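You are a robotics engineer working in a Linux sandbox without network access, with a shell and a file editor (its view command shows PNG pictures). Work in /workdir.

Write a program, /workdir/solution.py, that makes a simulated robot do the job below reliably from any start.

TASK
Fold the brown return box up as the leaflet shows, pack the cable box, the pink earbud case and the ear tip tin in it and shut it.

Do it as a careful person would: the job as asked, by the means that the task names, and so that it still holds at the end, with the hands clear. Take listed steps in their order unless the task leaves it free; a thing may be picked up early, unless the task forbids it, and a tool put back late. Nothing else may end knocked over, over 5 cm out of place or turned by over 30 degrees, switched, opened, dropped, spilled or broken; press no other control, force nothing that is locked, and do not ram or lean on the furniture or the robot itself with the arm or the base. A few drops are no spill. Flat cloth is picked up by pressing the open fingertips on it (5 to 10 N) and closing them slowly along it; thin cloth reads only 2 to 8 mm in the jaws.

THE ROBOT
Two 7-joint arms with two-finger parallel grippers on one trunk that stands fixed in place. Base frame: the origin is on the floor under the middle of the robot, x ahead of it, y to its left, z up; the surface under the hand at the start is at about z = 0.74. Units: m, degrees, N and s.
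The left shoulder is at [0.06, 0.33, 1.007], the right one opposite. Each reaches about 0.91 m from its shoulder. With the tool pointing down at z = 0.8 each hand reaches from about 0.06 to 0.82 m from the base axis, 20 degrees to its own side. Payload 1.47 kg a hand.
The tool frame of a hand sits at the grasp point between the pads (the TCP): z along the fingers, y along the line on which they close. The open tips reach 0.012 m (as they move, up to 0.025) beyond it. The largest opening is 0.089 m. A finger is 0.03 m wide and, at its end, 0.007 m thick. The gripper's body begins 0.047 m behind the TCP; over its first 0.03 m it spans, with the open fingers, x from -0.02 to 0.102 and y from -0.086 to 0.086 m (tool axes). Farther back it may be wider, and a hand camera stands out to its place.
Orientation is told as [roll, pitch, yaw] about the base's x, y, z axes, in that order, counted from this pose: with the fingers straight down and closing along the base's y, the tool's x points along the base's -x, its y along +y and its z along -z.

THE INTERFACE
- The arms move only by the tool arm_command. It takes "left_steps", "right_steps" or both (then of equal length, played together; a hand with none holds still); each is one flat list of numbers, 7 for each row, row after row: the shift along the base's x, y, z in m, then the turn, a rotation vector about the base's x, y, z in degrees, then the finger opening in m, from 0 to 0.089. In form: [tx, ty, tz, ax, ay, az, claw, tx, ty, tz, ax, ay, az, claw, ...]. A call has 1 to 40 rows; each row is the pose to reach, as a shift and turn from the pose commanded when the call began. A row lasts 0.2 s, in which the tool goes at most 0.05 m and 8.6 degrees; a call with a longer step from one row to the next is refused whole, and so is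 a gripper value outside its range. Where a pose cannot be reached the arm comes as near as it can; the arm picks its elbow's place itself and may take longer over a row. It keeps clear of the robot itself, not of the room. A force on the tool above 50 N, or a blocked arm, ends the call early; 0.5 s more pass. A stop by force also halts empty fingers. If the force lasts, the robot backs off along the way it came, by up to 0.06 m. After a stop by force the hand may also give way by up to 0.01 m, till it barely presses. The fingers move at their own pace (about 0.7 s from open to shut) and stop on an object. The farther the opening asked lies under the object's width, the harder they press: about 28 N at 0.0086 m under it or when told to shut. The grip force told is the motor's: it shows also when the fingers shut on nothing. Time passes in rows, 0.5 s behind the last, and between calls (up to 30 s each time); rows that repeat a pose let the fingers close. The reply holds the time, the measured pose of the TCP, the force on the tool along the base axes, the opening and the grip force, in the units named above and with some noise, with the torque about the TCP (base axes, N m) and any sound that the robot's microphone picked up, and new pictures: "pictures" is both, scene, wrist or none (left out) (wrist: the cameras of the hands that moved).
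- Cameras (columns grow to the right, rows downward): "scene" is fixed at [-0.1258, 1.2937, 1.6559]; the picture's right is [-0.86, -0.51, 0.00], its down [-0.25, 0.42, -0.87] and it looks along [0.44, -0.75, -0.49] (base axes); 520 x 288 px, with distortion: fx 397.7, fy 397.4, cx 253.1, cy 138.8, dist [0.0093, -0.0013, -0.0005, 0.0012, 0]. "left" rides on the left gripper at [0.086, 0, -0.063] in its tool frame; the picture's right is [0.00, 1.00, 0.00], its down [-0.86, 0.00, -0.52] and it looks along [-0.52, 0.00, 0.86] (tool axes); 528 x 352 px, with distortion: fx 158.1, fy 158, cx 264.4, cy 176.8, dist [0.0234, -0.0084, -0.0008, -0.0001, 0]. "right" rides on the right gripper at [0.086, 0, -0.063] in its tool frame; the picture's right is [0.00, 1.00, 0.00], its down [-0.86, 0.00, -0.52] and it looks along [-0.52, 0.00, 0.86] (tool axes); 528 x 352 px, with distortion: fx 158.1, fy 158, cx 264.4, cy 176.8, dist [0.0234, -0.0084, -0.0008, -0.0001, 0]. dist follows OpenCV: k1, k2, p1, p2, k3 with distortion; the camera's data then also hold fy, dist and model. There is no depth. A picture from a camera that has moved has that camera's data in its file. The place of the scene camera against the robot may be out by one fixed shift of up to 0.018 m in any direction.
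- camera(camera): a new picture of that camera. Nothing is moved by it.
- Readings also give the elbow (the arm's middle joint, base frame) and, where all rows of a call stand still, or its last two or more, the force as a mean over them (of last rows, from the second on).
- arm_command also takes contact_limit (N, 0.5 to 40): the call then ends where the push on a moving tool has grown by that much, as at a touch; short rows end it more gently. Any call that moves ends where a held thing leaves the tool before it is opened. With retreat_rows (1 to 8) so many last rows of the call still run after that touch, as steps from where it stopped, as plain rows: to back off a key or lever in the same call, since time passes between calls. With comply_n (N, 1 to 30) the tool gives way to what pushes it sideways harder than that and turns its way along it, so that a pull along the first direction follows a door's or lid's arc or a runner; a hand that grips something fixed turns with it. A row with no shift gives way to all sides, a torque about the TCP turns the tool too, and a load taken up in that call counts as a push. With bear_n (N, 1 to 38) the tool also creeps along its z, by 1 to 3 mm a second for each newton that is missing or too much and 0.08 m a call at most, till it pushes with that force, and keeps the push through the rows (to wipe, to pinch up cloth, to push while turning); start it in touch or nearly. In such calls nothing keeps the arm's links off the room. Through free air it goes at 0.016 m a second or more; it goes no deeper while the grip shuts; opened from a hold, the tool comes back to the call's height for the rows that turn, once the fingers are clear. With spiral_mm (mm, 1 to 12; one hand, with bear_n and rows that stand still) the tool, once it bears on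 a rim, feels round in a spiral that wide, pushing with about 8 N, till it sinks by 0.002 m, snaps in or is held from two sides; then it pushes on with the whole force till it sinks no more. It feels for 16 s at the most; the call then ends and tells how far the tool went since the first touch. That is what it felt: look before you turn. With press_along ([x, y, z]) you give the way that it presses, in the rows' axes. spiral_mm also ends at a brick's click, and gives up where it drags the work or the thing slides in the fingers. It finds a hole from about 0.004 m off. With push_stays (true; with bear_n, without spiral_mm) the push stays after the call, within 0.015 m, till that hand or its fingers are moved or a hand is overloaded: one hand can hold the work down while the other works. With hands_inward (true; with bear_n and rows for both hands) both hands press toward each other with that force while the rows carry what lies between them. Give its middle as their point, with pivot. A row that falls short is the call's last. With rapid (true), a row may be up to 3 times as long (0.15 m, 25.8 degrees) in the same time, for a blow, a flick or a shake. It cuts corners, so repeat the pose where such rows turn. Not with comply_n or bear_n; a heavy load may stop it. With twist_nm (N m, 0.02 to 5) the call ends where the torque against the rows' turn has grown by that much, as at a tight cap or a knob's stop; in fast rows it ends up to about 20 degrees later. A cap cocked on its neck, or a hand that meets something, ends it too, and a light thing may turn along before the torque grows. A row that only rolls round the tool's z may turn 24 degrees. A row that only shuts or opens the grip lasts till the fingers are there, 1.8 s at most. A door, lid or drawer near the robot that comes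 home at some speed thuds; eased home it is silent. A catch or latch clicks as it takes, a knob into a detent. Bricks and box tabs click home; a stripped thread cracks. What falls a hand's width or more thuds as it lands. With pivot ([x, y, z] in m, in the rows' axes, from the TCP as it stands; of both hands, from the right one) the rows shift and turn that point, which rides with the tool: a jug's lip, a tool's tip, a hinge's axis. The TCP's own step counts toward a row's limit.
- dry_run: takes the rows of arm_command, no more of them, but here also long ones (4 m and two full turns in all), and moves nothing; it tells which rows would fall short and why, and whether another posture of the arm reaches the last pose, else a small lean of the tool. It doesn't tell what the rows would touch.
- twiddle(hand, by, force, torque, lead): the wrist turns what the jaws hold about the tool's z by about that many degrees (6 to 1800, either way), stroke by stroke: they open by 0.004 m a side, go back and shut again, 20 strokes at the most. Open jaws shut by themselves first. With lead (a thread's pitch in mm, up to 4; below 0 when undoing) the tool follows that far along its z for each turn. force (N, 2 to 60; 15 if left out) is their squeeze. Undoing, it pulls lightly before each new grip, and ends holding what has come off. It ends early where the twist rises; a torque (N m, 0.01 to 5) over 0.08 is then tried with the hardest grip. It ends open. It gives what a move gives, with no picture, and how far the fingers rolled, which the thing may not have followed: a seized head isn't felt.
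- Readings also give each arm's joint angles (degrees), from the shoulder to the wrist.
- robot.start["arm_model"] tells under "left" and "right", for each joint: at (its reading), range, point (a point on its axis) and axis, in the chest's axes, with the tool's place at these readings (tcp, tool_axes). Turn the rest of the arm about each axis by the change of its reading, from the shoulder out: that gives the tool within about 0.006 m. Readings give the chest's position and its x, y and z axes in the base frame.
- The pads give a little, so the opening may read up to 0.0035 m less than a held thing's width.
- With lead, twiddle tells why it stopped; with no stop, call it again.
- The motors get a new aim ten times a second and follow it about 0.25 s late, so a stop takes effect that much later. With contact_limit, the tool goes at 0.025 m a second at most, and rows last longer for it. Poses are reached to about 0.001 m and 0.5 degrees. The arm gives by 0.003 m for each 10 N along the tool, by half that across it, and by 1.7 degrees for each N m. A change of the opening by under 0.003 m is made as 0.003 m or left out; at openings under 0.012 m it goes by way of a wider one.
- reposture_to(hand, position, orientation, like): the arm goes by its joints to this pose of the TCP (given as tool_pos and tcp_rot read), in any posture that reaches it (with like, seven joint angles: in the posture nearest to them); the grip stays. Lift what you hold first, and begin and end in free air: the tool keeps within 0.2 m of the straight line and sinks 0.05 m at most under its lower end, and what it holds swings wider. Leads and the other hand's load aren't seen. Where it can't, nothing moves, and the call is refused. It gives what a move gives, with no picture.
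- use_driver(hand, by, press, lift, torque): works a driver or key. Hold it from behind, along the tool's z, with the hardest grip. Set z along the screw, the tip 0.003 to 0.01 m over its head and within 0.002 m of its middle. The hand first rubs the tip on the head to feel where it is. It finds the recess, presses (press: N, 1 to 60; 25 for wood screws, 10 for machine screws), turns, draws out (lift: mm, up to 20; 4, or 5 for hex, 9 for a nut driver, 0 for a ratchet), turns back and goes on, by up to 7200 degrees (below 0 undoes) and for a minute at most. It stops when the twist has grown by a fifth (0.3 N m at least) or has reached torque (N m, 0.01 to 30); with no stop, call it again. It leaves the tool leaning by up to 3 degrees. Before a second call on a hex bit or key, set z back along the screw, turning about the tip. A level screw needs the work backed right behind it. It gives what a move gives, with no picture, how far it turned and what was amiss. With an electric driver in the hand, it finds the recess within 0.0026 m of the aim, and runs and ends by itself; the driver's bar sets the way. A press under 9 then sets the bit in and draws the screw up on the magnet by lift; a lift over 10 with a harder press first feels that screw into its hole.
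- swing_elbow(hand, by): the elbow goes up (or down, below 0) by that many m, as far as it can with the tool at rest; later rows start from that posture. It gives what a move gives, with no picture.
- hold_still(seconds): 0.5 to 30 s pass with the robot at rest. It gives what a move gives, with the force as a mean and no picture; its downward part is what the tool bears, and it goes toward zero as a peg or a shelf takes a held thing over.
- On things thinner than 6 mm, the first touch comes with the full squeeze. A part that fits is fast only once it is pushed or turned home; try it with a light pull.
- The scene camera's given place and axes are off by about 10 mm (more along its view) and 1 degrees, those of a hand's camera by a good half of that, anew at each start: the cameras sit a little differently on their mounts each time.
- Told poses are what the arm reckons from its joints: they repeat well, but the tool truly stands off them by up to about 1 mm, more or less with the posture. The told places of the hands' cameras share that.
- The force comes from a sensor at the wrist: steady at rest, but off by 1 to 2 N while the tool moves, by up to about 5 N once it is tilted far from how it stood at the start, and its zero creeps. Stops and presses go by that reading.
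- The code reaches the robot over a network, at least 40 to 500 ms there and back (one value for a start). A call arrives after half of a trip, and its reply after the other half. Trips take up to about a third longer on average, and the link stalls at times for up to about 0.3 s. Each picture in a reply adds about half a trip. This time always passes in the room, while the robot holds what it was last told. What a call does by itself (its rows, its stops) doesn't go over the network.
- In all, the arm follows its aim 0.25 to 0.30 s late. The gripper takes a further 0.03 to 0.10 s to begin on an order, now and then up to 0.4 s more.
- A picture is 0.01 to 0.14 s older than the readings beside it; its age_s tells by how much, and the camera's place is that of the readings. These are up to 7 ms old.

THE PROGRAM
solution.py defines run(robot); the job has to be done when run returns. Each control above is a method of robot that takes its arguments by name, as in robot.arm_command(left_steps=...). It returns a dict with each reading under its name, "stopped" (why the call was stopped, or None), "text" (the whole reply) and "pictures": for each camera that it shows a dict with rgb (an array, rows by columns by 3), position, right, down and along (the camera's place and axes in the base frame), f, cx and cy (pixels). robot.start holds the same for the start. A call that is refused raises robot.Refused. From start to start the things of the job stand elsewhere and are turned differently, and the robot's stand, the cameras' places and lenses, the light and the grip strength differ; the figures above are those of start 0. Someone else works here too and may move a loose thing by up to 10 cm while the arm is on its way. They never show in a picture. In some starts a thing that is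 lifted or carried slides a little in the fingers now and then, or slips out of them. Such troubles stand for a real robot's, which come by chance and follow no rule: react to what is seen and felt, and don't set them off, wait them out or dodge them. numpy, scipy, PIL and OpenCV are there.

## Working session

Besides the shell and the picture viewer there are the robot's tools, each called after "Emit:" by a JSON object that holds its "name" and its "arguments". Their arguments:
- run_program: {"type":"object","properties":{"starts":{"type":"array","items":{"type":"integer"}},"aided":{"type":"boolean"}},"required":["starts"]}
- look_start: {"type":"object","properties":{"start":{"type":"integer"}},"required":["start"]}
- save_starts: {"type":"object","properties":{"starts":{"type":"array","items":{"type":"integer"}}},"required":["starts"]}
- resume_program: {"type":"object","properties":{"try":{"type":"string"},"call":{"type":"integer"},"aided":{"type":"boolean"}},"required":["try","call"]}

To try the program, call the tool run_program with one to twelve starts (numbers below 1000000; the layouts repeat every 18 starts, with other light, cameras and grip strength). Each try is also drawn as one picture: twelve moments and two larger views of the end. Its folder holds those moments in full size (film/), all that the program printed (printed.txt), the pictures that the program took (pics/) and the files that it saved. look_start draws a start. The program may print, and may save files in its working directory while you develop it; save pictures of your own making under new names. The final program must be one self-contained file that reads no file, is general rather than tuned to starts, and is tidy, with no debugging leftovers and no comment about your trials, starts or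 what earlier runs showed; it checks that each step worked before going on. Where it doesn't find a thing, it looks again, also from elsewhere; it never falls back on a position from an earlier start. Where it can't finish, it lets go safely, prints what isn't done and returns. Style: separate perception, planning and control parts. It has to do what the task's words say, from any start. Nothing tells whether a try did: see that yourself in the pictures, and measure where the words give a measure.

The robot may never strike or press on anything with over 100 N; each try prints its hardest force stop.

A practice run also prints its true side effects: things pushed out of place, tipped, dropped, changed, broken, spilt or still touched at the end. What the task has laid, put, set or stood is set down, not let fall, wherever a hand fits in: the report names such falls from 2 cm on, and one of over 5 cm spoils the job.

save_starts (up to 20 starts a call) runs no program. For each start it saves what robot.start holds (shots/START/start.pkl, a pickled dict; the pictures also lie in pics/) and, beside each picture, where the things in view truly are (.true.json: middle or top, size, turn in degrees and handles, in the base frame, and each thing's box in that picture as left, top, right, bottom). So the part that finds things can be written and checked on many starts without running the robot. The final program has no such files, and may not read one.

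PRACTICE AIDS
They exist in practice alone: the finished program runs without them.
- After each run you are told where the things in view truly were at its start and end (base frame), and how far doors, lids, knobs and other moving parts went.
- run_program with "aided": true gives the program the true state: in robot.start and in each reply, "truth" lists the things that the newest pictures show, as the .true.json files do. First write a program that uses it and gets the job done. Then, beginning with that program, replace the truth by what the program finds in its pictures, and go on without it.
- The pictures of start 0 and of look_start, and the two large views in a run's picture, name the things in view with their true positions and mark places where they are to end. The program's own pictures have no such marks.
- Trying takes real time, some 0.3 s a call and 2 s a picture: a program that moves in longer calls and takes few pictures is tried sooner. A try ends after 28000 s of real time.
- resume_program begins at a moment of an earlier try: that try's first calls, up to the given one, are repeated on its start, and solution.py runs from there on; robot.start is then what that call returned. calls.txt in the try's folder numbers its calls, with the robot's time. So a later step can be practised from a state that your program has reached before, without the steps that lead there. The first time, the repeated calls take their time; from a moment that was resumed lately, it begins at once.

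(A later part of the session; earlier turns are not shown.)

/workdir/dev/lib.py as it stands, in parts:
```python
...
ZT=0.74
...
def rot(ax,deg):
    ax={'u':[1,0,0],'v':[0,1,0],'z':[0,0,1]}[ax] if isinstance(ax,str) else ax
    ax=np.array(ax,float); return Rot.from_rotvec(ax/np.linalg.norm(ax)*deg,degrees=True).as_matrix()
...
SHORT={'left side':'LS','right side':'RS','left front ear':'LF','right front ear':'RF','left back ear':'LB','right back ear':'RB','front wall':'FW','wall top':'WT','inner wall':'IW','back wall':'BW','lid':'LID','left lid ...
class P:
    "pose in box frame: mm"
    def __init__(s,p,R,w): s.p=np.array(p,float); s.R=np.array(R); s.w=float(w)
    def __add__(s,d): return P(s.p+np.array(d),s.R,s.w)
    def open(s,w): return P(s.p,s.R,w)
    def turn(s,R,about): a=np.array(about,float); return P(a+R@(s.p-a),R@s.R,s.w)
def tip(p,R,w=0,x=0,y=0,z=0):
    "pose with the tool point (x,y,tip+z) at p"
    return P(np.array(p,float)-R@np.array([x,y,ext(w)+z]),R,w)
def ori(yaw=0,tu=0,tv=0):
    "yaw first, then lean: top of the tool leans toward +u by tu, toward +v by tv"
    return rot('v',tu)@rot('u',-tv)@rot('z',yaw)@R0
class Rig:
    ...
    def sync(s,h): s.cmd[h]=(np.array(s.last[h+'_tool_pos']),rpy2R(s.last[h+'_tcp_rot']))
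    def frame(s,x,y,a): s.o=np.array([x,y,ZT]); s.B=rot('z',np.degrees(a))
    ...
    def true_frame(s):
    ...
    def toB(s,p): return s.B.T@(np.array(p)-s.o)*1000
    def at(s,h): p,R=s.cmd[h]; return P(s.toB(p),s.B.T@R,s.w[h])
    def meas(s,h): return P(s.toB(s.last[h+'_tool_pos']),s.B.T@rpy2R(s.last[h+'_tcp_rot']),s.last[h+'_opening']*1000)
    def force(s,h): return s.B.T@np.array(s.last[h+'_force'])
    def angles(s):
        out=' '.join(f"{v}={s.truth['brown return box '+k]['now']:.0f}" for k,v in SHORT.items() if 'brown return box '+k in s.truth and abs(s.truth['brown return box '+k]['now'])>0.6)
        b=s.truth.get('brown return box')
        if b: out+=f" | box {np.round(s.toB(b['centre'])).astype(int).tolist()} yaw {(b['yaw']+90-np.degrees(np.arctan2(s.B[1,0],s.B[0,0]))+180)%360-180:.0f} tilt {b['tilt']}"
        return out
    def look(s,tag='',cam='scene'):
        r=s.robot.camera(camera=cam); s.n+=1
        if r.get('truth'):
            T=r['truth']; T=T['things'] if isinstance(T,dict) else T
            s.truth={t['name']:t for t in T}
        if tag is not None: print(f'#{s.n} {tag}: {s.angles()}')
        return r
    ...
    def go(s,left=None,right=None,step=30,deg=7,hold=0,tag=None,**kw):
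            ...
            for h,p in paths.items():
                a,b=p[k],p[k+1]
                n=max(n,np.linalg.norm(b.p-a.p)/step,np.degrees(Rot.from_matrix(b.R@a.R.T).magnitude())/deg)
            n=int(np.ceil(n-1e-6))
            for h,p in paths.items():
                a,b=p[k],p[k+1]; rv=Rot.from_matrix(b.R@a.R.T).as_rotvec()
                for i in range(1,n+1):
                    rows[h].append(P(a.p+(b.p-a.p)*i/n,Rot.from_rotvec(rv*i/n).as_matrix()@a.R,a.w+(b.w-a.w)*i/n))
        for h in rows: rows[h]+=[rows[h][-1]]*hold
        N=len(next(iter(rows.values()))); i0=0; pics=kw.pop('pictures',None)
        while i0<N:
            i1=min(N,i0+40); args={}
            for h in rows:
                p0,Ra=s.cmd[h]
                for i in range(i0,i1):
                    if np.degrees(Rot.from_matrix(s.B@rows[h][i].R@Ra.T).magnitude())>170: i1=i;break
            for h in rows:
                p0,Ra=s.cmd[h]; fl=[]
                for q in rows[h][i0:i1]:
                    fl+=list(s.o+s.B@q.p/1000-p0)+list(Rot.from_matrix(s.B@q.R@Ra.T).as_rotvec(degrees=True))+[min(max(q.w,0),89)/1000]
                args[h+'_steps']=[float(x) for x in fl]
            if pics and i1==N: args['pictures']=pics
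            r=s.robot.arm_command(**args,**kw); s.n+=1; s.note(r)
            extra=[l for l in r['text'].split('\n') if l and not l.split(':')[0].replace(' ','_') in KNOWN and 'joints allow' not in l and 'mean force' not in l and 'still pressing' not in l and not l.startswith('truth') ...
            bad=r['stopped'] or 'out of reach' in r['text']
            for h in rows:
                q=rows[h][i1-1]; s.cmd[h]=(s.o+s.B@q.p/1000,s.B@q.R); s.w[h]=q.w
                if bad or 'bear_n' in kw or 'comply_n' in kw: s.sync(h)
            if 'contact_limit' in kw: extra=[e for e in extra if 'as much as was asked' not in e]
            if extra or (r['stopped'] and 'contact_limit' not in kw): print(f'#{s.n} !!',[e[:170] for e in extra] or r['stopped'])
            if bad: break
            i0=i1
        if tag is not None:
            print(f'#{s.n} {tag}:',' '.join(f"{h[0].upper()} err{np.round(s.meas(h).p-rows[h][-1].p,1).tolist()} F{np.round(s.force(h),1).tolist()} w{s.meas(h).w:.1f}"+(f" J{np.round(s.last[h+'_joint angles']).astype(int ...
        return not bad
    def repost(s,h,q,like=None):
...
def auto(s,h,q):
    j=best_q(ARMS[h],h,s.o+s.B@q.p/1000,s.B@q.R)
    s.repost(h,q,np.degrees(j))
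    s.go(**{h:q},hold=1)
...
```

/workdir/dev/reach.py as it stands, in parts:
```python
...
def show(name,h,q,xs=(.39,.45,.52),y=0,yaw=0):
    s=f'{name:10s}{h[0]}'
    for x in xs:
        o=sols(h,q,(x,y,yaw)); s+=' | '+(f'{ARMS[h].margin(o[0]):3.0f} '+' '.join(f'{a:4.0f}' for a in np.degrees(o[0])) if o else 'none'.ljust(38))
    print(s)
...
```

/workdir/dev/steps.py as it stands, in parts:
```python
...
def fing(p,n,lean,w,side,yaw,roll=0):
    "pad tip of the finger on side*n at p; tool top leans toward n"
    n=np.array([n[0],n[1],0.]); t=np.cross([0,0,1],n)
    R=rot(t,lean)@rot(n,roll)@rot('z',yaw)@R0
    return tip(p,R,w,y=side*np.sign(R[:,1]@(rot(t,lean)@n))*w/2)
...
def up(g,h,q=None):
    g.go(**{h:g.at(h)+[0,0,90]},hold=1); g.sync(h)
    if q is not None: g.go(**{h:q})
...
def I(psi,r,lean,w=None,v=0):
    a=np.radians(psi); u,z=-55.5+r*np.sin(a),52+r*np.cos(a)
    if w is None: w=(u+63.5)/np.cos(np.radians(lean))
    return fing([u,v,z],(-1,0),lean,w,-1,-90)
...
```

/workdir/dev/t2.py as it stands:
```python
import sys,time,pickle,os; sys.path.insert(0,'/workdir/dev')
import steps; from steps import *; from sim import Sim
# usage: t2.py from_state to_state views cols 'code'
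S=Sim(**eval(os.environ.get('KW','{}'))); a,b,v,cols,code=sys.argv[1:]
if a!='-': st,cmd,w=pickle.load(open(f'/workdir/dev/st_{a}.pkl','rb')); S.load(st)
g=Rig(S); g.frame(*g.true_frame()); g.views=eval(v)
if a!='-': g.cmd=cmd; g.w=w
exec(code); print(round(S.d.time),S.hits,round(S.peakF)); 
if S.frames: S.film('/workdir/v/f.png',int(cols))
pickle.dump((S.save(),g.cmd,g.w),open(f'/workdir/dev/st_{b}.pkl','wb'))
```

Emit:
{"name": "resume_program", "arguments": {"try": "020_start12", "call": 86, "aided": true}}

```text
start 12: the program ran to its end; ended at 237 s after 22 calls; force stops 0; side effects: none; picture: runs/021_start12/film.png
truly, at the start (base frame, m): brown return box middle [0.469, -0.068, 0.741], turned -62.0 degrees; cable box middle [0.553, -0.308, 0.749], turned -105.0 degrees; brown return box inside top [0.471, -0.067, 0.743], turned -62.0 degrees; pink earbud case middle [0.41, 0.196, 0.751], turned 74.0 degrees; ear tip tin middle [0.385, -0.311, 0.748], turned -47.0 degrees; brown return box left side middle [0.415, 0.035, 0.741], turned to 0.0 degrees (shut 90.0, open 0.0); brown return box left front ear middle [0.337, -0.006, 0.741], turned to -0.0 degrees (shut 90.0, open 0.0); brown return box left back ear middle [0.491, 0.076, 0.741], turned to 0.0 degrees (shut 90.0, open 0.0); brown return box right front ear middle [0.446, -0.212, 0.741], turned to -0.0 degrees (shut 90.0, open 0.0); brown return box inner wall middle [0.343, -0.135, 0.741], turned to -0.0 degrees (shut 90.0, open 0.0); brown return box wall top middle [0.367, -0.122, 0.741], turned to -0.0 degrees (shut 90.0, open 0.0); brown return box front wall middle [0.392, -0.108, 0.741], turned to -0.0 degrees (shut 90.0, open 0.0); brown return box right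 side middle [0.524, -0.171, 0.741], turned to 0.0 degrees (shut 90.0, open 0.0); brown return box back wall middle [0.546, -0.027, 0.741], turned to -0.0 degrees (shut 90.0, open 0.0); brown return box left lid wing middle [0.571, 0.105, 0.741], turned to 0.0 degrees (shut 90.0, open 0.0); brown return box lid middle [0.618, 0.011, 0.741], turned to -0.0 degrees (shut 90.0, open 0.0)
truly, at the end (base frame, m): brown return box middle [0.476, -0.068, 0.742], turned -63.0 degrees; cable box middle [0.553, -0.308, 0.749], turned -105.0 degrees; brown return box inside top [0.478, -0.068, 0.743], turned -63.0 degrees; pink earbud case middle [0.41, 0.196, 0.751], turned 74.0 degrees; ear tip tin middle [0.385, -0.311, 0.748], turned -47.0 degrees; brown return box left back ear middle [0.498, 0.015, 0.767], turned to 91.9 degrees (shut 90.0, open 0.0); brown return box right back ear middle [0.557, -0.099, 0.768], turned to 90.5 degrees (shut 90.0, open 0.0); brown return box back wall middle [0.553, -0.028, 0.742], turned to 0.0 degrees (shut 90.0, open 0.0); brown return box left front ear middle [0.396, -0.039, 0.767], turned to 91.8 degrees (shut 90.0, open 0.0); brown return box right front ear middle [0.454, -0.151, 0.768], turned to 90.5 degrees (shut 90.0, open 0.0); brown return box left side middle [0.434, 0.013, 0.767], turned to 88.6 degrees (shut 90.0, open 0.0); brown return box right side middle [0.519, -0.15, 0.767], turned to 87.4 degrees (shut 90.0, open 0.0); brown return box front wall middle [0.399, -0.108, 0.742], turned to -0.0 degrees (shut 90.0, open 0.0); brown return box wall top middle [0.374, -0.121, 0.742], turned to 4.9 degrees (shut 90.0, open 0.0); brown return box lid middle [0.626, 0.009, 0.742], turned to -0.1 degrees (shut 90.0,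 open 0.0); brown return box inner wall middle [0.349, -0.134, 0.744], turned to -1.5 degrees (shut 90.0, open 0.0)
truly, parts that move: brown return box left side turns from 90 (shut) to 0 (open) degrees: 0 at the start, 0 to 88.7 on the way, 88.6 at the end; brown return box left front ear turns from 90 (shut) to 0 (open) degrees: -0 at the start, -0 to 91.8 on the way, 91.8 at the end; brown return box left back ear turns from 90 (shut) to 0 (open) degrees: 0 at the start, 0 to 91.9 on the way, 91.9 at the end; brown return box right front ear turns from 90 (shut) to 0 (open) degrees: -0 at the start, -0 to 90.5 on the way, 90.5 at the end; brown return box inner wall turns from 90 (shut) to 0 (open) degrees: -0 at the start, -1.6 to 9.9 on the way, -1.5 at the end; brown return box wall top turns from 90 (shut) to 0 (open) degrees: -0 at the start, -0 to 10.8 on the way, 4.9 at the end; brown return box front wall turns from 90 (shut) to 0 (open) degrees: -0 at the start, -0 to 11.7 on the way, -0 at the end; brown return box right side turns from 90 (shut) to 0 (open) degrees: 0 at the start, 0 to 87.6 on the way, 87.4 at the end
aw 0 tilt 0
#3 arc55: R err[3.3, 0.8, 2.1] F[0.1, 0.3, -0.7] w88.7 LS=89 RS=88 LF=92 RF=90 LB=92 RB=90 WT=5 IW=-2 | box [2, -2, 1] yaw 0 tilt 0
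#4 arc65: R err[4.2, 0.2, 2.3] F[0.3, 0.4, -0.7] w69.7 LS=89 RS=88 LF=92 RF=90 LB=92 RB=90 WT=5 IW=-2 | box [2, -2, 1] yaw 0 tilt 0
#5 arc75: R err[4.2, 0.5, 2.3] F[0.3, 0.5, -0.6] w50.3 LS=89 RS=88 LF=92 RF=90 LB=92 RB=90 WT=5 IW=-2 | box [2, -2, 1] yaw 0 tilt 0
#6 arc87: R err[3.8, -0.0, 2.4] F[0.2, 0.1, -0.7] w35.7 LS=89 RS=88 LF=92 RF=90 LB=92 RB=90 WT=5 IW=-2 | box [2, -2, 1] yaw 0 tilt 0
#7 O20 30: R err[3.8, 0.6, 1.7] F[0.4, 0.5, -0.5] w29.6 LS=89 RS=88 LF=92 RF=90 LB=92 RB=90 WT=5 IW=-2 | box [2, -2, 1] yaw 0 tilt 0
#8 O45 26: R err[3.9, 0.3, 2.1] F[0.5, 0.4, -0.6] w26.5 LS=89 RS=88 LF=92 RF=90 LB=92 RB=90 WT=5 IW=-2 | box [2, -2, 1] yaw 0 tilt 0
#9 O70 22: R err[3.4, 0.6, 3.9] F[-2.2, 0.6, 3.4] w21.8 LS=89 RS=88 LF=92 RF=90 LB=92 RB=90 WT=5 IW=-2 | box [2, -2, 1] yaw -1 tilt 0
#10 O85 20: R err[1.9, 0.3, 2.8] F[-5.4, 0.7, 4.1] w20.7 LS=89 RS=88 LF=92 RF=90 LB=92 RB=90 WT=5 IW=-2 | box [2, -2, 1] yaw -1 tilt 0
#11 O85 0: R err[4.1, 0.6, 2.1] F[0.6, 0.7, -1.0] w0.0 LS=89 RS=87 LF=92 RF=90 LB=92 RB=90 WT=5 IW=-2 | box [2, -2, 1] yaw -1 tilt 0
#12 holder off: L err[-2.3, 3.9, -17.2] F[0.2, -0.3, -0.4] w0.0 LS=89 RS=87 LF=92 RF=90 LB=92 RB=90 WT=5 IW=-2 | box [2, -2, 2] yaw -1 tilt 0
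#13 open: R err[4.0, -0.1, 2.3] F[0.1, 0.3, -0.3] w50.0 LS=89 RS=87 LF=92 RF=90 LB=92 RB=90 WT=5 IW=-2 | box [2, -2, 2] yaw -1 tilt 0
#14 85: R err[4.3, -0.1, 2.2] F[0.5, 0.4, -0.9] w43.9 LS=89 RS=87 LF=92 RF=90 LB=92 RB=90 WT=5 IW=-2 | box [2, -2, 2] yaw -1 tilt 0
#15 100: R err[4.2, -0.4, 1.4] F[0.6, 0.6, -0.9] w43.9 LS=89 RS=87 LF=92 RF=90 LB=92 RB=90 WT=5 IW=-2 | box [2, -2, 2] yaw -1 tilt 0
#16 125: R err[4.3, 0.2, 2.1] F[0.4, 0.1, -0.9] w38.4 LS=89 RS=87 LF=92 RF=90 LB=92 RB=90 WT=5 IW=-2 | box [2, -2, 2] yaw -1 tilt 0
#17 150: R err[4.5, -0.1, 2.6] F[0.3, 0.3, -0.4] w26.5 LS=89 RS=87 LF=92 RF=90 LB=92 RB=90 WT=5 IW=-2 | box [2, -2, 2] yaw -1 tilt 0
#18 170: R err[3.8, 0.1, 2.0] F[0.2, 0.2, -0.4] w13.9 LS=89 RS=87 LF=92 RF=90 LB=92 RB=90 WT=5 IW=-2 | box [2, -2, 2] yaw -1 tilt 0
#19 pinch: R err[4.0, -0.3, 1.7] F[0.1, 0.0, 0.0] w4.4 LS=89 RS=87 LF=92 RF=90 LB=92 RB=90 WT=5 IW=-2 | box [2, -2, 2] yaw -1 tilt 0
#20 open: R err[4.0, -0.3, 1.4] F[0.2, 0.1, 0.0] w24.5 LS=89 RS=87 LF=92 RF=90 LB=92 RB=90 WT=5 IW=-2 | box [2, -2, 2] yaw -1 tilt 0
#22 end: LS=89 RS=87 LF=92 RF=90 LB=92 RB=90 WT=5 IW=-2 | box [2, -2, 2] yaw -1 tilt 0
```

```bash
cd /workdir; cut -c1-220 runs/021_start12/printed.txt | sed 's/LS=8[0-9] RS=8[0-9] //'
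```

```text
(np.float64(0.4756), np.float64(-0.0678), np.float64(0.48277575852005866))
#1 arc35: R err[3.7, -0.2, 1.8] F[0.4, 0.7, -0.7] w88.7 LF=92 RF=90 LB=92 RB=90 WT=5 IW=-2 | box [2, -2, 1] yaw 0 tilt 0
#2 arc45: R err[3.4, 0.5, 2.0] F[0.4, 0.3, -0.7] w88.7 LF=92 RF=90 LB=92 RB=90 WT=5 IW=-2 | box [2, -2, 1] yaw 0 tilt 0
#3 arc55: R err[3.3, 0.8, 2.1] F[0.1, 0.3, -0.7] w88.7 LF=92 RF=90 LB=92 RB=90 WT=5 IW=-2 | box [2, -2, 1] yaw 0 tilt 0
#4 arc65: R err[4.2, 0.2, 2.3] F[0.3, 0.4, -0.7] w69.7 LF=92 RF=90 LB=92 RB=90 WT=5 IW=-2 | box [2, -2, 1] yaw 0 tilt 0
#5 arc75: R err[4.2, 0.5, 2.3] F[0.3, 0.5, -0.6] w50.3 LF=92 RF=90 LB=92 RB=90 WT=5 IW=-2 | box [2, -2, 1] yaw 0 tilt 0
#6 arc87: R err[3.8, -0.0, 2.4] F[0.2, 0.1, -0.7] w35.7 LF=92 RF=90 LB=92 RB=90 WT=5 IW=-2 | box [2, -2, 1] yaw 0 tilt 0
#7 O20 30: R err[3.8, 0.6, 1.7] F[0.4, 0.5, -0.5] w29.6 LF=92 RF=90 LB=92 RB=90 WT=5 IW=-2 | box [2, -2, 1] yaw 0 tilt 0
#8 O45 26: R err[3.9, 0.3, 2.1] F[0.5, 0.4, -0.6] w26.5 LF=92 RF=90 LB=92 RB=90 WT=5 IW=-2 | box [2, -2, 1] yaw 0 tilt 0
#9 O70 22: R err[3.4, 0.6, 3.9] F[-2.2, 0.6, 3.4] w21.8 LF=92 RF=90 LB=92 RB=90 WT=5 IW=-2 | box [2, -2, 1] yaw -1 tilt 0
#10 O85 20: R err[1.9, 0.3, 2.8] F[-5.4, 0.7, 4.1] w20.7 LF=92 RF=90 LB=92 RB=90 WT=5 IW=-2 | box [2, -2, 1] yaw -1 tilt 0
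#11 O85 0: R err[4.1, 0.6, 2.1] F[0.6, 0.7, -1.0] w0.0 LF=92 RF=90 LB=92 RB=90 WT=5 IW=-2 | box [2, -2, 1] yaw -1 tilt 0
#12 holder off: L err[-2.3, 3.9, -17.2] F[0.2, -0.3, -0.4] w0.0 LF=92 RF=90 LB=92 RB=90 WT=5 IW=-2 | box [2, -2, 2] yaw -1 tilt 0
#13 open: R err[4.0, -0.1, 2.3] F[0.1, 0.3, -0.3] w50.0 LF=92 RF=90 LB=92 RB=90 WT=5 IW=-2 | box [2, -2, 2] yaw -1 tilt 0
#14 85: R err[4.3, -0.1, 2.2] F[0.5, 0.4, -0.9] w43.9 LF=92 RF=90 LB=92 RB=90 WT=5 IW=-2 | box [2, -2, 2] yaw -1 tilt 0
#15 100: R err[4.2, -0.4, 1.4] F[0.6, 0.6, -0.9] w43.9 LF=92 RF=90 LB=92 RB=90 WT=5 IW=-2 | box [2, -2, 2] yaw -1 tilt 0
#16 125: R err[4.3, 0.2, 2.1] F[0.4, 0.1, -0.9] w38.4 LF=92 RF=90 LB=92 RB=90 WT=5 IW=-2 | box [2, -2, 2] yaw -1 tilt 0
#17 150: R err[4.5, -0.1, 2.6] F[0.3, 0.3, -0.4] w26.5 LF=92 RF=90 LB=92 RB=90 WT=5 IW=-2 | box [2, -2, 2] yaw -1 tilt 0
#18 170: R err[3.8, 0.1, 2.0] F[0.2, 0.2, -0.4] w13.9 LF=92 RF=90 LB=92 RB=90 WT=5 IW=-2 | box [2, -2, 2] yaw -1 tilt 0
#19 pinch: R err[4.0, -0.3, 1.7] F[0.1, 0.0, 0.0] w4.4 LF=92 RF=90 LB=92 RB=90 WT=5 IW=-2 | box [2, -2, 2] yaw -1 tilt 0
#20 open: R err[4.0, -0.3, 1.4] F[0.2, 0.1, 0.0] w24.5 LF=92 RF=90 LB=92 RB=90 WT=5 IW=-2 | box [2, -2, 2] yaw -1 tilt 0
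#22 end: LF=92 RF=90 LB=92 RB=90 WT=5 IW=-2 | box [2, -2, 2] yaw -1 tilt 0
```

```bash
cd /workdir; python3 - <<'EOF'
s=open('dev/lib.py').read()
a=s.index("    def angles(s):"); b=s.index("    def look(s")
s=s[:a]+'''    def angles(s,full=False):
        if not hasattr(s,'seen') or full: s.seen={}
        now={v:s.truth['brown return box '+k]['now'] for k,v in SHORT.items() if 'brown return box '+k in s.truth}
        out=' '.join(f"{v}={a:.0f}" for v,a in now.items() if abs(a-s.seen.get(v,0))>1.4)
        s.seen.update({v:a for v,a in now.items() if abs(a-s.seen.get(v,0))>1.4})
        b=s.truth.get('brown return box')
        if b:
            x=np.r_[s.toB(b['centre']),(b['yaw']+90-np.degrees(np.arctan2(s.B[1,0],s.B[0,0]))+180)%360-180,b['tilt']]
            if abs(x-s.seen.get('box',np.array([0,0,1.5,0,0]))).max()>1.6: out+=f" |box {fm(x)}"; s.seen['box']=x
        return out
'''+s[b:]
a=s.index("            print(f'#{s.n} {tag}:',' '.join"); b=s.index("        return not bad")
s=s[:a]+'''            o=''
            for h in rows:
                e=s.meas(h).p-rows[h][-1].p; F=s.force(h); o+=' '+h[0].upper()
                if abs(e).max()>1.4: o+=f' e{fm(e)}'
                if abs(F).max()>1.2: o+=f' F{fm(F)}'
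                if abs(s.meas(h).w-rows[h][-1].w)>1.2: o+=f' w{s.meas(h).w:.1f}'
                if s.J: o+=f" J{fm(s.last[h+'_joint angles'])}"
            print(f'#{s.n} {tag}:{o}', s.angles() if pics else '')
'''+s[b:]
s=s.replace("class P:\n",'''def fm(x): return '('+','.join(f'{a:.0f}'.replace('-0','0') if abs(a)<0.5 else f'{a:.0f}' for a in x)+')'
import builtins,os
def print(*a):
    if os.environ.get('LOCAL'): builtins.print(*a)
    else:
        with open('out.txt','a') as f: builtins.print(*a,file=f)
class P:
''',1)
open('dev/lib.py','w').write(s)
s=open('dev/t2.py').read()
s=s.replace("import sys,time,pickle,os;","import sys,time,pickle,os; os.environ['LOCAL']='1';")
open('dev/t2.py','w').write(s)
s=open('dev/reach.py').read()
open('dev/reach.py','w').write("import os; os.environ['LOCAL']='1'\n"+s)
EOF
cat > last.sh <<'EOF'
d=$(ls -d /workdir/runs/* | tail -1); echo $d $(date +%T); f=$(find $d -name out.txt); cut -c1-230 $f
EOF
chmod +x last.sh
cat > solution.py <<'EOF'
import sys; sys.path.insert(0,'/workdir/dev')
from steps import *
def run(robot):
    g=Rig(robot); g.frame(0.4735,-0.0665,np.radians(28)); g.w['right']=89
    h='right'; L=103.3; n=(-1,0); n3=np.array([-1.,0,0]); H=np.array([-61.5,0,0]); z0=0
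    pad=lambda r,a,l,w=89,z=0: fing(H+n3*r*np.cos(np.radians(a))+[0,0,z+z0+r*np.sin(np.radians(a))],n,l,w,1,-90)
    g.go(right=[pad(L+6,0,2.5,z=70),pad(L+6,0,2.5,z=3)],hold=1)
    g.go(right=pad(L+6,0,2.5,z=-2.5),step=0.6,contact_limit=1.5)
    z0=(g.meas(h).p-pad(L+6,0,2.5).p)[2]-0.5
    g.go(right=[pad(L+2,0,2.5),pad(L-5.5,0,2.5)],step=1.5,hold=2,tag=f'in z0={z0:.1f}')
    g.go(right=[pad(L-5.5-a*0.06,a,2.5+a*.55) for a in (3,6,9,12,16,20)],step=3,hold=1,tag='arc20',pictures='wrist')
    for r,a,l,w in ((95.5,27,15,89),(93,35,15,89),(90,45,12,89),(88,55,10,89),(87,65,10,70),(87,75,10,50),(87,87,10,36)):
        g.go(right=pad(r,a,l,w),step=4,hold=1,tag=f'arc{a}',pictures='wrist')
    def O(psi,r,l,w):
        a=np.radians(psi); return fing([-55.5+r*np.sin(a),0,52+r*np.cos(a)],n,l,w,1,-90)
    for psi,r,l,w in ((20,35,10,30),(45,34,12,26),(70,33,14,22),(85,32,14,20),(85,32,14,0)):
        g.go(right=O(psi,r,l,w),step=5,hold=2,tag=f'O{psi} {w}',pictures='wrist')
    g.go(left=g.at('left')+[25,0,90],hold=1,tag='holder off',pictures='wrist'); g.sync('left')
    g.go(right=[I(80,34,3,0),I(80,34,3,20),I(80,34,3,50)],step=5,hold=2,tag='open',pictures='wrist')
    for psi,r,l in ((85,35,14),(100,36,16),(125,36,12),(150,36,6),(170,36,2)):
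        g.go(right=I(psi,r,l),step=4,hold=1,tag=f'{psi}',pictures='wrist')
    g.go(right=tip([-58,0,16],ori(-90),4),hold=3,tag='pinch',pictures='wrist')
    g.go(right=tip([-58,0,16],ori(-90),25),hold=3,tag='open',pictures='wrist')
    up(g,'right'); g.look('end')
EOF
```

```text
(no output)
```

Emit:
{"name": "resume_program", "arguments": {"try": "020_start12", "call": 76, "aided": true}}

```text
start 12: the program ran to its end; ended at 232 s after 27 calls; force stops 0; side effects: none; picture: runs/022_start12/film.png
truly, at the start (base frame, m): brown return box middle [0.469, -0.068, 0.741], turned -62.0 degrees; cable box middle [0.553, -0.308, 0.749], turned -105.0 degrees; brown return box inside top [0.471, -0.067, 0.743], turned -62.0 degrees; pink earbud case middle [0.41, 0.196, 0.751], turned 74.0 degrees; ear tip tin middle [0.385, -0.311, 0.748], turned -47.0 degrees; brown return box left side middle [0.415, 0.035, 0.741], turned to 0.0 degrees (shut 90.0, open 0.0); brown return box left front ear middle [0.337, -0.006, 0.741], turned to -0.0 degrees (shut 90.0, open 0.0); brown return box left back ear middle [0.491, 0.076, 0.741], turned to 0.0 degrees (shut 90.0, open 0.0); brown return box right front ear middle [0.446, -0.212, 0.741], turned to -0.0 degrees (shut 90.0, open 0.0); brown return box inner wall middle [0.343, -0.135, 0.741], turned to -0.0 degrees (shut 90.0, open 0.0); brown return box wall top middle [0.367, -0.122, 0.741], turned to -0.0 degrees (shut 90.0, open 0.0); brown return box front wall middle [0.392, -0.108, 0.741], turned to -0.0 degrees (shut 90.0, open 0.0); brown return box right side middle [0.524, -0.171, 0.741], turned to 0.0 degrees (shut 90.0, open 0.0); brown return box back wall middle [0.546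, -0.027, 0.741], turned to -0.0 degrees (shut 90.0, open 0.0); brown return box left lid wing middle [0.571, 0.105, 0.741], turned to 0.0 degrees (shut 90.0, open 0.0); brown return box lid middle [0.618, 0.011, 0.741], turned to -0.0 degrees (shut 90.0, open 0.0)
truly, at the end (base frame, m): brown return box middle [0.476, -0.068, 0.742], turned -63.0 degrees; cable box middle [0.553, -0.308, 0.749], turned -105.0 degrees; brown return box inside top [0.478, -0.067, 0.743], turned -63.0 degrees; pink earbud case middle [0.41, 0.196, 0.751], turned 74.0 degrees; ear tip tin middle [0.385, -0.311, 0.748], turned -47.0 degrees; brown return box left back ear middle [0.497, 0.015, 0.767], turned to 91.9 degrees (shut 90.0, open 0.0); brown return box right back ear middle [0.557, -0.099, 0.768], turned to 90.5 degrees (shut 90.0, open 0.0); brown return box back wall middle [0.553, -0.028, 0.742], turned to 0.1 degrees (shut 90.0, open 0.0); brown return box left front ear middle [0.396, -0.039, 0.767], turned to 91.8 degrees (shut 90.0, open 0.0); brown return box right front ear middle [0.454, -0.151, 0.768], turned to 90.5 degrees (shut 90.0, open 0.0); brown return box left side middle [0.434, 0.014, 0.767], turned to 88.6 degrees (shut 90.0, open 0.0); brown return box front wall middle [0.399, -0.108, 0.742], turned to -0.0 degrees (shut 90.0, open 0.0); brown return box right side middle [0.519, -0.15, 0.767], turned to 87.5 degrees (shut 90.0, open 0.0); brown return box wall top middle [0.374, -0.121, 0.742], turned to 7.4 degrees (shut 90.0, open 0.0); brown return box lid middle [0.625, 0.01, 0.742], turned to -0.1 degrees (shut 90.0, open 0.0); brown return box inner wall middle [0.349, -0.134, 0.745], turned to -1.6 degrees (shut 90.0, open 0.0)
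truly, parts that move: brown return box left side turns from 90 (shut) to 0 (open) degrees: 0 at the start, 0 to 88.7 on the way, 88.6 at the end; brown return box left front ear turns from 90 (shut) to 0 (open) degrees: -0 at the start, -0 to 91.8 on the way, 91.8 at the end; brown return box left back ear turns from 90 (shut) to 0 (open) degrees: 0 at the start, 0 to 91.9 on the way, 91.9 at the end; brown return box right front ear turns from 90 (shut) to 0 (open) degrees: -0 at the start, -0 to 90.5 on the way, 90.5 at the end; brown return box inner wall turns from 90 (shut) to 0 (open) degrees: -0 at the start, -1.6 to 13.9 on the way, -1.6 at the end; brown return box wall top turns from 90 (shut) to 0 (open) degrees: -0 at the start, -0 to 14.8 on the way, 7.4 at the end; brown return box front wall turns from 90 (shut) to 0 (open) degrees: -0 at the start, -0 to 9.8 on the way, -0 at the end; brown return box right side turns from 90 (shut) to 0 (open) degrees: 0 at the start, 0 to 87.6 on the way, 87.5 at the end
```

```bash
/workdir/last.sh
```

```text
/workdir/runs/022_start12 09:52:56
#3 in z0=0.0: R e(-6,0,0) F(-12,0,7) 
#4 arc20: R e(-5,0,-2) F(-9,-1,1) LS=89 RS=88 LF=92 RF=90 LB=92 RB=91 FW=7 WT=11 IW=10 |box (1,-2,1,0,0)
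#5 arc27: R e(-5,0,-2) F(-9,-1,2) FW=10 WT=15 IW=14
#6 arc35: R FW=-0 WT=7 IW=-2
#7 arc45: R 
#8 arc55: R 
#9 arc65: R 
#10 arc75: R 
#11 arc87: R 
#12 O20 30: R 
#13 O45 26: R 
#14 O70 22: R e(0,0,3) F(-3,1,6) 
#15 O85 20: R F(-3,1,2) w18.7 
#16 O85 0: R 
#17 holder off: L e(0,1,-17) 
#18 open: R 
#19 85: R 
#20 100: R 
#21 125: R 
#22 150: R 
#23 170: R 
#24 pinch: R 
#25 open: R 
#27 end: 
```

```bash
cd /workdir; cat >> dev/steps.py <<'EOF'

def polar(H,n,yaw,z0=0,side=1):
    n3=np.array([n[0],n[1],0.]); H=np.array([H[0],H[1],H[2] if len(H)>2 else 0.])
    return lambda r,a,l,w=89,z=0: fing(H+n3*r*np.cos(np.radians(a))+[0,0,z+z0+r*np.sin(np.radians(a))],n,l,w,side,yaw)
def touch(g,h,q):
    g.go(**{h:[q+[0,0,70],q+[0,0,3]]},hold=1)
    g.go(**{h:q+[0,0,-2.5]},step=0.6,contact_limit=1.5)
    return (g.meas(h).p-q.p)[2]-0.5
EOF
cat > solution.py <<'EOF'
import sys; sys.path.insert(0,'/workdir/dev')
from steps import *
def run(robot):
    g=Rig(robot); g.frame(0.4735,-0.0665,np.radians(28)); g.w['right']=89
    h='right'; L=53.3; n=(-1,0)
    z0=touch(g,h,polar((-111.5,0),n,-90)(L+6,0,2.5)); pad=polar((-111.5,0),n,-90,z0)
    g.go(right=[pad(L+2,0,2.5),pad(L-6.5,0,2.5)],step=1.5,hold=2,tag=f'in z0={z0:.1f}')
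    for A in ((5,10,15),(20,25,30),(36,42)):
        g.go(right=[pad(L-6.5,a,2.5+a*.1) for a in A],step=3,hold=1,tag=f'arc{A}',pictures='wrist')
    g.go(right=[pad(L-6.5,32,7),pad(L+4,22,7),pad(L+8,0,7,z=4)],step=6,hold=2,tag='off',pictures='wrist')
    pad=polar((-61.5,0),n,-90,z0)
    for r,a,l,w in ((99,3,7,89),(97,10,7,89),(96,20,7,89),(94,32,7,89),(92,45,7,89),(89,55,7,89),(87,65,7,70),(87,75,8,50),(87,87,10,36)):
        g.go(right=pad(r,a,l,w),step=4,hold=1,tag=f'arc{a}',pictures='wrist')
    def O(psi,r,l,w):
        a=np.radians(psi); return fing([-55.5+r*np.sin(a),0,52+r*np.cos(a)],n,l,w,1,-90)
    for psi,r,l,w in ((20,35,10,30),(45,34,12,26),(70,33,14,22),(85,32,14,20),(85,32,14,0)):
        g.go(right=O(psi,r,l,w),step=5,hold=2,tag=f'O{psi} {w}',pictures='wrist')
    g.go(left=g.at('left')+[25,0,90],hold=1,tag='holder off',pictures='wrist'); g.sync('left')
    g.go(right=[I(80,34,3,0),I(80,34,3,20),I(80,34,3,50)],step=5,hold=2,tag='open',pictures='wrist')
    for psi,r,l in ((85,35,14),(100,36,16),(125,36,12),(150,36,6),(170,36,2)):
        g.go(right=I(psi,r,l),step=4,hold=1,tag=f'{psi}',pictures='wrist')
    g.go(right=tip([-58,0,16],ori(-90),4),hold=3,tag='pinch',pictures='wrist')
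    g.go(right=tip([-58,0,16],ori(-90),25),hold=3,tag='open',pictures='wrist')
    up(g,'right'); g.look('end')
EOF
```

```text
(no output)
```

Emit:
{"name": "resume_program", "arguments": {"try": "020_start12", "call": 76, "aided": true}}

```text
start 12: the program ran to its end; ended at 241 s after 32 calls; force stops 0; side effects: none; picture: runs/023_start12/film.png
truly, at the start (base frame, m): brown return box middle [0.469, -0.068, 0.741], turned -62.0 degrees; cable box middle [0.553, -0.308, 0.749], turned -105.0 degrees; brown return box inside top [0.471, -0.067, 0.743], turned -62.0 degrees; pink earbud case middle [0.41, 0.196, 0.751], turned 74.0 degrees; ear tip tin middle [0.385, -0.311, 0.748], turned -47.0 degrees; brown return box left side middle [0.415, 0.035, 0.741], turned to 0.0 degrees (shut 90.0, open 0.0); brown return box left front ear middle [0.337, -0.006, 0.741], turned to -0.0 degrees (shut 90.0, open 0.0); brown return box left back ear middle [0.491, 0.076, 0.741], turned to 0.0 degrees (shut 90.0, open 0.0); brown return box right front ear middle [0.446, -0.212, 0.741], turned to -0.0 degrees (shut 90.0, open 0.0); brown return box inner wall middle [0.343, -0.135, 0.741], turned to -0.0 degrees (shut 90.0, open 0.0); brown return box wall top middle [0.367, -0.122, 0.741], turned to -0.0 degrees (shut 90.0, open 0.0); brown return box front wall middle [0.392, -0.108, 0.741], turned to -0.0 degrees (shut 90.0, open 0.0); brown return box right side middle [0.524, -0.171, 0.741], turned to 0.0 degrees (shut 90.0, open 0.0); brown return box back wall middle [0.546, -0.027, 0.741], turned to -0.0 degrees (shut 90.0, open 0.0); brown return box left lid wing middle [0.571, 0.105, 0.741], turned to 0.0 degrees (shut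 90.0, open 0.0); brown return box lid middle [0.618, 0.011, 0.741], turned to -0.0 degrees (shut 90.0, open 0.0)
truly, at the end (base frame, m): brown return box middle [0.496, -0.057, 0.742], turned -62.0 degrees; cable box middle [0.553, -0.308, 0.749], turned -105.0 degrees; brown return box inside top [0.498, -0.057, 0.743], turned -62.0 degrees; pink earbud case middle [0.41, 0.196, 0.751], turned 74.0 degrees; ear tip tin middle [0.385, -0.311, 0.748], turned -47.0 degrees; brown return box inner wall middle [0.416, -0.1, 0.8], turned to 8.3 degrees (shut 90.0, open 0.0); brown return box left back ear middle [0.517, 0.026, 0.767], turned to 91.6 degrees (shut 90.0, open 0.0); brown return box wall top middle [0.406, -0.105, 0.774], turned to 69.2 degrees (shut 90.0, open 0.0); brown return box right back ear middle [0.578, -0.088, 0.768], turned to 90.3 degrees (shut 90.0, open 0.0); brown return box back wall middle [0.573, -0.017, 0.742], turned to 0.1 degrees (shut 90.0, open 0.0); brown return box front wall middle [0.424, -0.096, 0.756], turned to 35.5 degrees (shut 90.0, open 0.0); brown return box left side middle [0.453, 0.024, 0.767], turned to 88.5 degrees (shut 90.0, open 0.0); brown return box left front ear middle [0.416, -0.028, 0.767], turned to 91.6 degrees (shut 90.0, open 0.0); brown return box right side middle [0.539, -0.14, 0.767], turned to 87.3 degrees (shut 90.0, open 0.0); brown return box right front ear middle [0.474, -0.141, 0.768], turned to 90.5 degrees (shut 90.0, open 0.0); brown return box lid middle [0.645, 0.021, 0.742], turned to -0.1 degrees (shut 90.0, open 0.0)
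truly, parts that move: brown return box left side turns from 90 (shut) to 0 (open) degrees: 0 at the start, 0 to 89.3 on the way, 88.5 at the end; brown return box left front ear turns from 90 (shut) to 0 (open) degrees: -0 at the start, -0 to 96.1 on the way, 91.6 at the end; brown return box left back ear turns from 90 (shut) to 0 (open) degrees: 0 at the start, 0 to 91.9 on the way, 91.6 at the end; brown return box right front ear turns from 90 (shut) to 0 (open) degrees: -0 at the start, -0 to 95.1 on the way, 90.5 at the end; brown return box inner wall turns from 90 (shut) to 0 (open) degrees: -0 at the start, -0 to 20.3 on the way, 8.3 at the end; brown return box wall top turns from 90 (shut) to 0 (open) degrees: -0 at the start, -0 to 119.9 on the way, 69.2 at the end; brown return box front wall turns from 90 (shut) to 0 (open) degrees: -0 at the start, -0.1 to 78.1 on the way, 35.5 at the end; brown return box right side turns from 90 (shut) to 0 (open) degrees: 0 at the start, 0 to 90.8 on the way, 87.3 at the end
```

```bash
/workdir/last.sh
```

```text
/workdir/runs/023_start12 09:56:28
#3 in z0=-0.2: R e(-7,0,0) F(-14,-1,8) 
#4 arc(5, 10, 15): R e(-7,-1,-3) F(-10,-2,0) LS=89 RS=88 LF=92 RF=90 LB=92 RB=91 FW=2 WT=3 IW=3 |box (1,-2,1,0,0)
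#5 arc(20, 25, 30): R e(-8,-1,-4) F(-12,-2,2) WT=9 IW=9
#6 arc(36, 42): R e(-8,-1,-3) F(-14,-1,4) FW=-0 WT=16 IW=18 |box (2,-3,1,0,0)
#7 off: R WT=3 IW=5
#8 arc3: R e(-3,0,-1) F(-4,1,0) 
#9 arc10: R e(-4,0,-2) F(-6,2,0) FW=3 WT=6 IW=8
#10 arc20: R e(-3,0,-1) F(-7,0,1) FW=7 WT=12 IW=13
#11 arc32: R e(-3,0,-1) F(-6,-1,2) FW=13 WT=18 IW=19
#12 arc45: R F(-4,-1,1) FW=19 WT=30 IW=20
#13 arc55: R F(-3,0,1) FW=25 WT=38
#14 arc65: R F(-2,-1,-1) FW=33 WT=45 IW=18
#15 arc75: R F(-2,0,-1) FW=42
#16 arc87: R F(-2,1,0) FW=54 WT=47
#17 O20 30: R FW=68
#18 O45 26: R e(2,0,2) F(0,0,2) FW=74 WT=56
#19 O70 22: R e(1,0,4) F(-2,0,6) w20.7 FW=78 WT=68
#20 O85 20: R e(-1,0,2) F(-3,1,3) FW=74 WT=84
#21 O85 0: R e(1,0,2) F(1,1,2) IW=16
#22 holder off: L e(0,2,-18) WT=86
#23 open: R F(0,1,2) RF=86 FW=32 WT=94 IW=14
#24 85: R e(0,0,4) F(-5,0,10) RS=90 LF=94 RF=92 FW=34 WT=106
#25 100: R F(-2,0,3) LF=96 RF=95 |box (17,-3,1,-1,0)
#26 125: R e(2,0,4) F(-2,1,8) w41.5 FW=37 |box (22,-3,1,-1,0)
#27 150: R e(3,0,5) F(0,1,9) w31.3 LF=91 RF=89 FW=24 WT=111
#28 170: R e(1,0,1) F(1,0,2) w31.3 RF=92 FW=18 WT=118 IW=16 |box (19,-3,9,0,7)
#29 pinch: R F(1,-1,2) w31.3 RS=88 WT=120
#30 open: R F(1,-1,2) w31.3 
#31 !! ['stopped in row 4 (right hand): the held thing left the tool; the commanded pose is now the measured one']
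#32 end: RF=90 FW=36 WT=69 IW=8 |box (24,-2,2,0,0)
```

```bash
cd /workdir
cat >> dev/steps.py <<'EOF'

def base(g,x,y,z,yaw=180,w=89):
    return P(g.toB([x,y,ZT+z/1000]),g.B.T@ori(yaw),w)
def move_item(g,h,name,x,y,yaw,wid):
    c=g.truth[name]['centre']; q=tip(g.toB([c[0],c[1],ZT+.004]),g.B.T@ori(yaw),wid); d=g.toB([x,y,ZT+.004])-g.toB([c[0],c[1],ZT+.004])
    g.go(**{h:[q.open(wid+25)+[0,0,60],q.open(wid+25)]},hold=1); g.go(**{h:q.open(wid-12)},hold=3,tag='grip')
    q=q.open(wid-12); g.go(**{h:[q+[0,0,12],q+d+[0,0,12],q+d+[0,0,.5]]},hold=1,tag='put'); g.go(**{h:(q+d).open(wid+25)},hold=2); g.go(**{h:(q+d).open(wid+25)+[0,0,90]})
def carry(g,h,x,y,yaw,tilt=20,lift=35):
    grip=lambda w,t:tip([0,-91.5,1.5],ori(180,0,-t),4,z=24).open(w)
    g.go(**{h:[grip(40,6)+[0,0,70],grip(40,6)]},hold=1); g.go(**{h:grip(0,6)},hold=3,tag='grip',pictures='wrist')
    q=grip(0,tilt)+[0,0,lift]; g.go(**{h:q},step=10,deg=4,hold=2,tag='lift',pictures='both')
    d=g.toB([x,y,ZT]); da=(yaw-np.degrees(np.arctan2(g.B[1,0],g.B[0,0]))+180)%360-180; c=np.array([50,0,0]); dc=d+rot('z',da)@c-c
    g.go(**{h:[q.turn(rot('z',da*t),c)+dc*t for t in np.linspace(0,1,9)[1:]]},step=15,deg=6,hold=1,tag='turn',pictures='both')
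    g.frame(x,y,np.radians(yaw)); g.go(**{h:grip(0,2)+[0,0,.5]},step=10,deg=4,hold=2,tag='down',pictures='both')
    g.go(**{h:grip(30,2)},hold=2); g.go(**{h:grip(30,2)+[0,0,120]},tag='up',pictures='both')
EOF
cat > solution.py <<'EOF'
import sys; sys.path.insert(0,'/workdir/dev')
from steps import *
def run(robot):
    g=Rig(robot); g.frame(*g.true_frame()); g.look(None)
    g.auto('left',base(g,.42,.22,180))
    move_item(g,'left','pink earbud case',.66,.22,164+90*0,58 if 0 else 44) if 0 else None
    move_item(g,'left','pink earbud case',.66,.22,74+0+180-0 if 0 else 254,44)
    g.go(left=base(g,.45,.33,200))
    carry(g,'right',.48,.03,-90)
    g.auto('right',base(g,.48,-.12,200)); g.look('end'); g.go(left=base(g,.48,.2,200),right=base(g,.48,-.12,200),pictures='both',tag='end')
EOF
```

```text
(no output)
```

Emit:
{"name": "resume_program", "arguments": {"try": "019_start12", "call": 70, "aided": true}}

```text
start 12: the program ran to its end; ended at 217 s after 22 calls; force stops 0; side effects: none; picture: runs/024_start12/film.png
truly, at the start (base frame, m): brown return box middle [0.469, -0.068, 0.741], turned -62.0 degrees; cable box middle [0.553, -0.308, 0.749], turned -105.0 degrees; brown return box inside top [0.471, -0.067, 0.743], turned -62.0 degrees; pink earbud case middle [0.41, 0.196, 0.751], turned 74.0 degrees; ear tip tin middle [0.385, -0.311, 0.748], turned -47.0 degrees; brown return box left side middle [0.415, 0.035, 0.741], turned to 0.0 degrees (shut 90.0, open 0.0); brown return box left front ear middle [0.337, -0.006, 0.741], turned to -0.0 degrees (shut 90.0, open 0.0); brown return box left back ear middle [0.491, 0.076, 0.741], turned to 0.0 degrees (shut 90.0, open 0.0); brown return box right front ear middle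 [0.446, -0.212, 0.741], turned to -0.0 degrees (shut 90.0, open 0.0); brown return box inner wall middle [0.343, -0.135, 0.741], turned to -0.0 degrees (shut 90.0, open 0.0); brown return box wall top middle [0.367, -0.122, 0.741], turned to -0.0 degrees (shut 90.0, open 0.0); brown return box front wall middle [0.392, -0.108, 0.741], turned to -0.0 degrees (shut 90.0, open 0.0); brown return box right side middle [0.524, -0.171, 0.741], turned to 0.0 degrees (shut 90.0, open 0.0); brown return box back wall middle [0.546, -0.027, 0.741], turned to -0.0 degrees (shut 90.0, open 0.0); brown return box left lid wing middle [0.571, 0.105, 0.741], turned to 0.0 degrees (shut 90.0, open 0.0); brown return box lid middle [0.618, 0.011, 0.741], turned to -0.0 degrees (shut 90.0, open 0.0)
truly, at the end (base frame, m): brown return box middle [0.48, 0.028, 0.741], turned 180.0 degrees; cable box middle [0.553, -0.308, 0.749], turned -105.0 degrees; brown return box inside top [0.48, 0.027, 0.743], turned 180.0 degrees; pink earbud case middle [0.665, 0.223, 0.751], turned 74.0 degrees; ear tip tin middle [0.385, -0.311, 0.748], turned -47.0 degrees; brown return box lid middle [0.479, -0.14, 0.742], turned to 0.0 degrees (shut 90.0, open 0.0); brown return box inner wall middle [0.48, 0.171, 0.742], turned to -0.0 degrees (shut 90.0, open 0.0); brown return box left back ear middle [0.544, -0.03, 0.767], turned to 91.3 degrees (shut 90.0, open 0.0); brown return box right back ear middle [0.415, -0.03, 0.768], turned to 90.4 degrees (shut 90.0, open 0.0); brown return box wall top middle [0.48, 0.143, 0.742], turned to -0.0 degrees (shut 90.0, open 0.0); brown return box back wall middle [0.479, -0.059, 0.741], turned to 0.0 degrees (shut 90.0, open 0.0); brown return box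 right front ear middle [0.417, 0.087, 0.768], turned to 90.1 degrees (shut 90.0, open 0.0); brown return box front wall middle [0.48, 0.115, 0.742], turned to 0.1 degrees (shut 90.0, open 0.0); brown return box left front ear middle [0.543, 0.086, 0.767], turned to 90.7 degrees (shut 90.0, open 0.0); brown return box lid flap middle [0.479, -0.217, 0.742], turned to -0.0 degrees (shut 90.0, open 0.0); brown return box left lid wing middle [0.584, -0.143, 0.742], turned to 0.5 degrees (shut 90.0, open 0.0)
truly, parts that move: brown return box left side turns from 90 (shut) to 0 (open) degrees: 0 at the start, 0 to 88.7 on the way, 88.3 at the end; brown return box left front ear turns from 90 (shut) to 0 (open) degrees: -0 at the start, -0 to 91.8 on the way, 90.7 at the end; brown return box left back ear turns from 90 (shut) to 0 (open) degrees: 0 at the start, 0 to 91.9 on the way, 91.3 at the end; brown return box right front ear turns from 90 (shut) to 0 (open) degrees: -0 at the start, -0 to 90.5 on the way, 90.1 at the end; brown return box inner wall turns from 90 (shut) to 0 (open) degrees: -0 at the start, -0 to -0 on the way, -0 at the end; brown return box wall top turns from 90 (shut) to 0 (open) degrees: -0 at the start, -0 to -0 on the way, -0 at the end; brown return box front wall turns from 90 (shut) to 0 (open) degrees: -0 at the start, -0 to 0.1 on the way, 0.1 at the end; brown return box right side turns from 90 (shut) to 0 (open) degrees: 0 at the start, 0 to 87.7 on the way, 87.5 at the end
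```

```bash
/workdir/last.sh; tail -2 /workdir/runs/024_start12/calls.txt
```

```text
/workdir/runs/024_start12 10:01:11
#3 repost left [15.4, -14.4, 1.3, 140.2, 0.7, 54.4, 16.1]
#6 grip: L w43.9 
#7 put: L e(2,-2,13) F(-5,3,18) w41.5 
#12 grip: R w2.7 LS=89 RS=84 LF=92 RF=90 LB=92 RB=91
#13 lift: R F(0,0,-2) w2.7 RS=61 |box (1,-2,22,0,9)
#14 turn: R w2.7  |box (50,82,22,-118,9)
#15 down: R w2.7 RS=88 |box (2,0,2,0,0)
#17 up: R 
#19 repost right [16.6, 1.4, 10.0, 119.9, -0.4, 58.5, 26.9]
#21 end: 
#22 end: L R 
91 214.7 s camera
92 216.7 s arm_command
```

```bash
cd /workdir; ls runs/024_start12/pics | tail -8; ls runs/024_start12/film; cat > dev/show.py <<'EOF'
import sys,glob,cv2,numpy as np
# show.py run pattern... : mosaic of the run's pictures
d=sorted(glob.glob('/workdir/runs/'+sys.argv[1]+'*'))[-1]; cols=int(sys.argv[2]); sc=float(sys.argv[3]); fs=[]
for p in sys.argv[4:]:
    p,_,sl=p.partition(':'); f=sorted(glob.glob(d+'/'+p)); fs+=eval('f['+sl+']') if sl else f
ims=[]
for f in fs:
    im=cv2.imread(f); im=cv2.resize(im,(int(528*sc),int(352*sc)),interpolation=cv2.INTER_CUBIC); cv2.putText(im,f.split('/')[-1][:-4],(3,13),0,.45,(0,0,255),1); ims.append(im)
ims+=[ims[0]*0]*(-len(ims)%cols)
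cv2.imwrite('/workdir/v/f.png',np.vstack([np.hstack(ims[i:i+cols]) for i in range(0,len(ims),cols)]))
EOF
python3 dev/show.py 024 2 1.2 'pics/*.png:-3:' 'film/*:-1:'
```

```text
118_scene.json
118_scene.png
119_left.json
119_left.png
119_right.json
119_right.png
119_scene.json
119_scene.png
00_168s.png
01_170s.png
02_180s.png
03_191s.png
04_197s.png
05_203s.png
06_203s.png
07_205s.png
08_209s.png
09_215s.png
10_217s.png
11_217s.png
```

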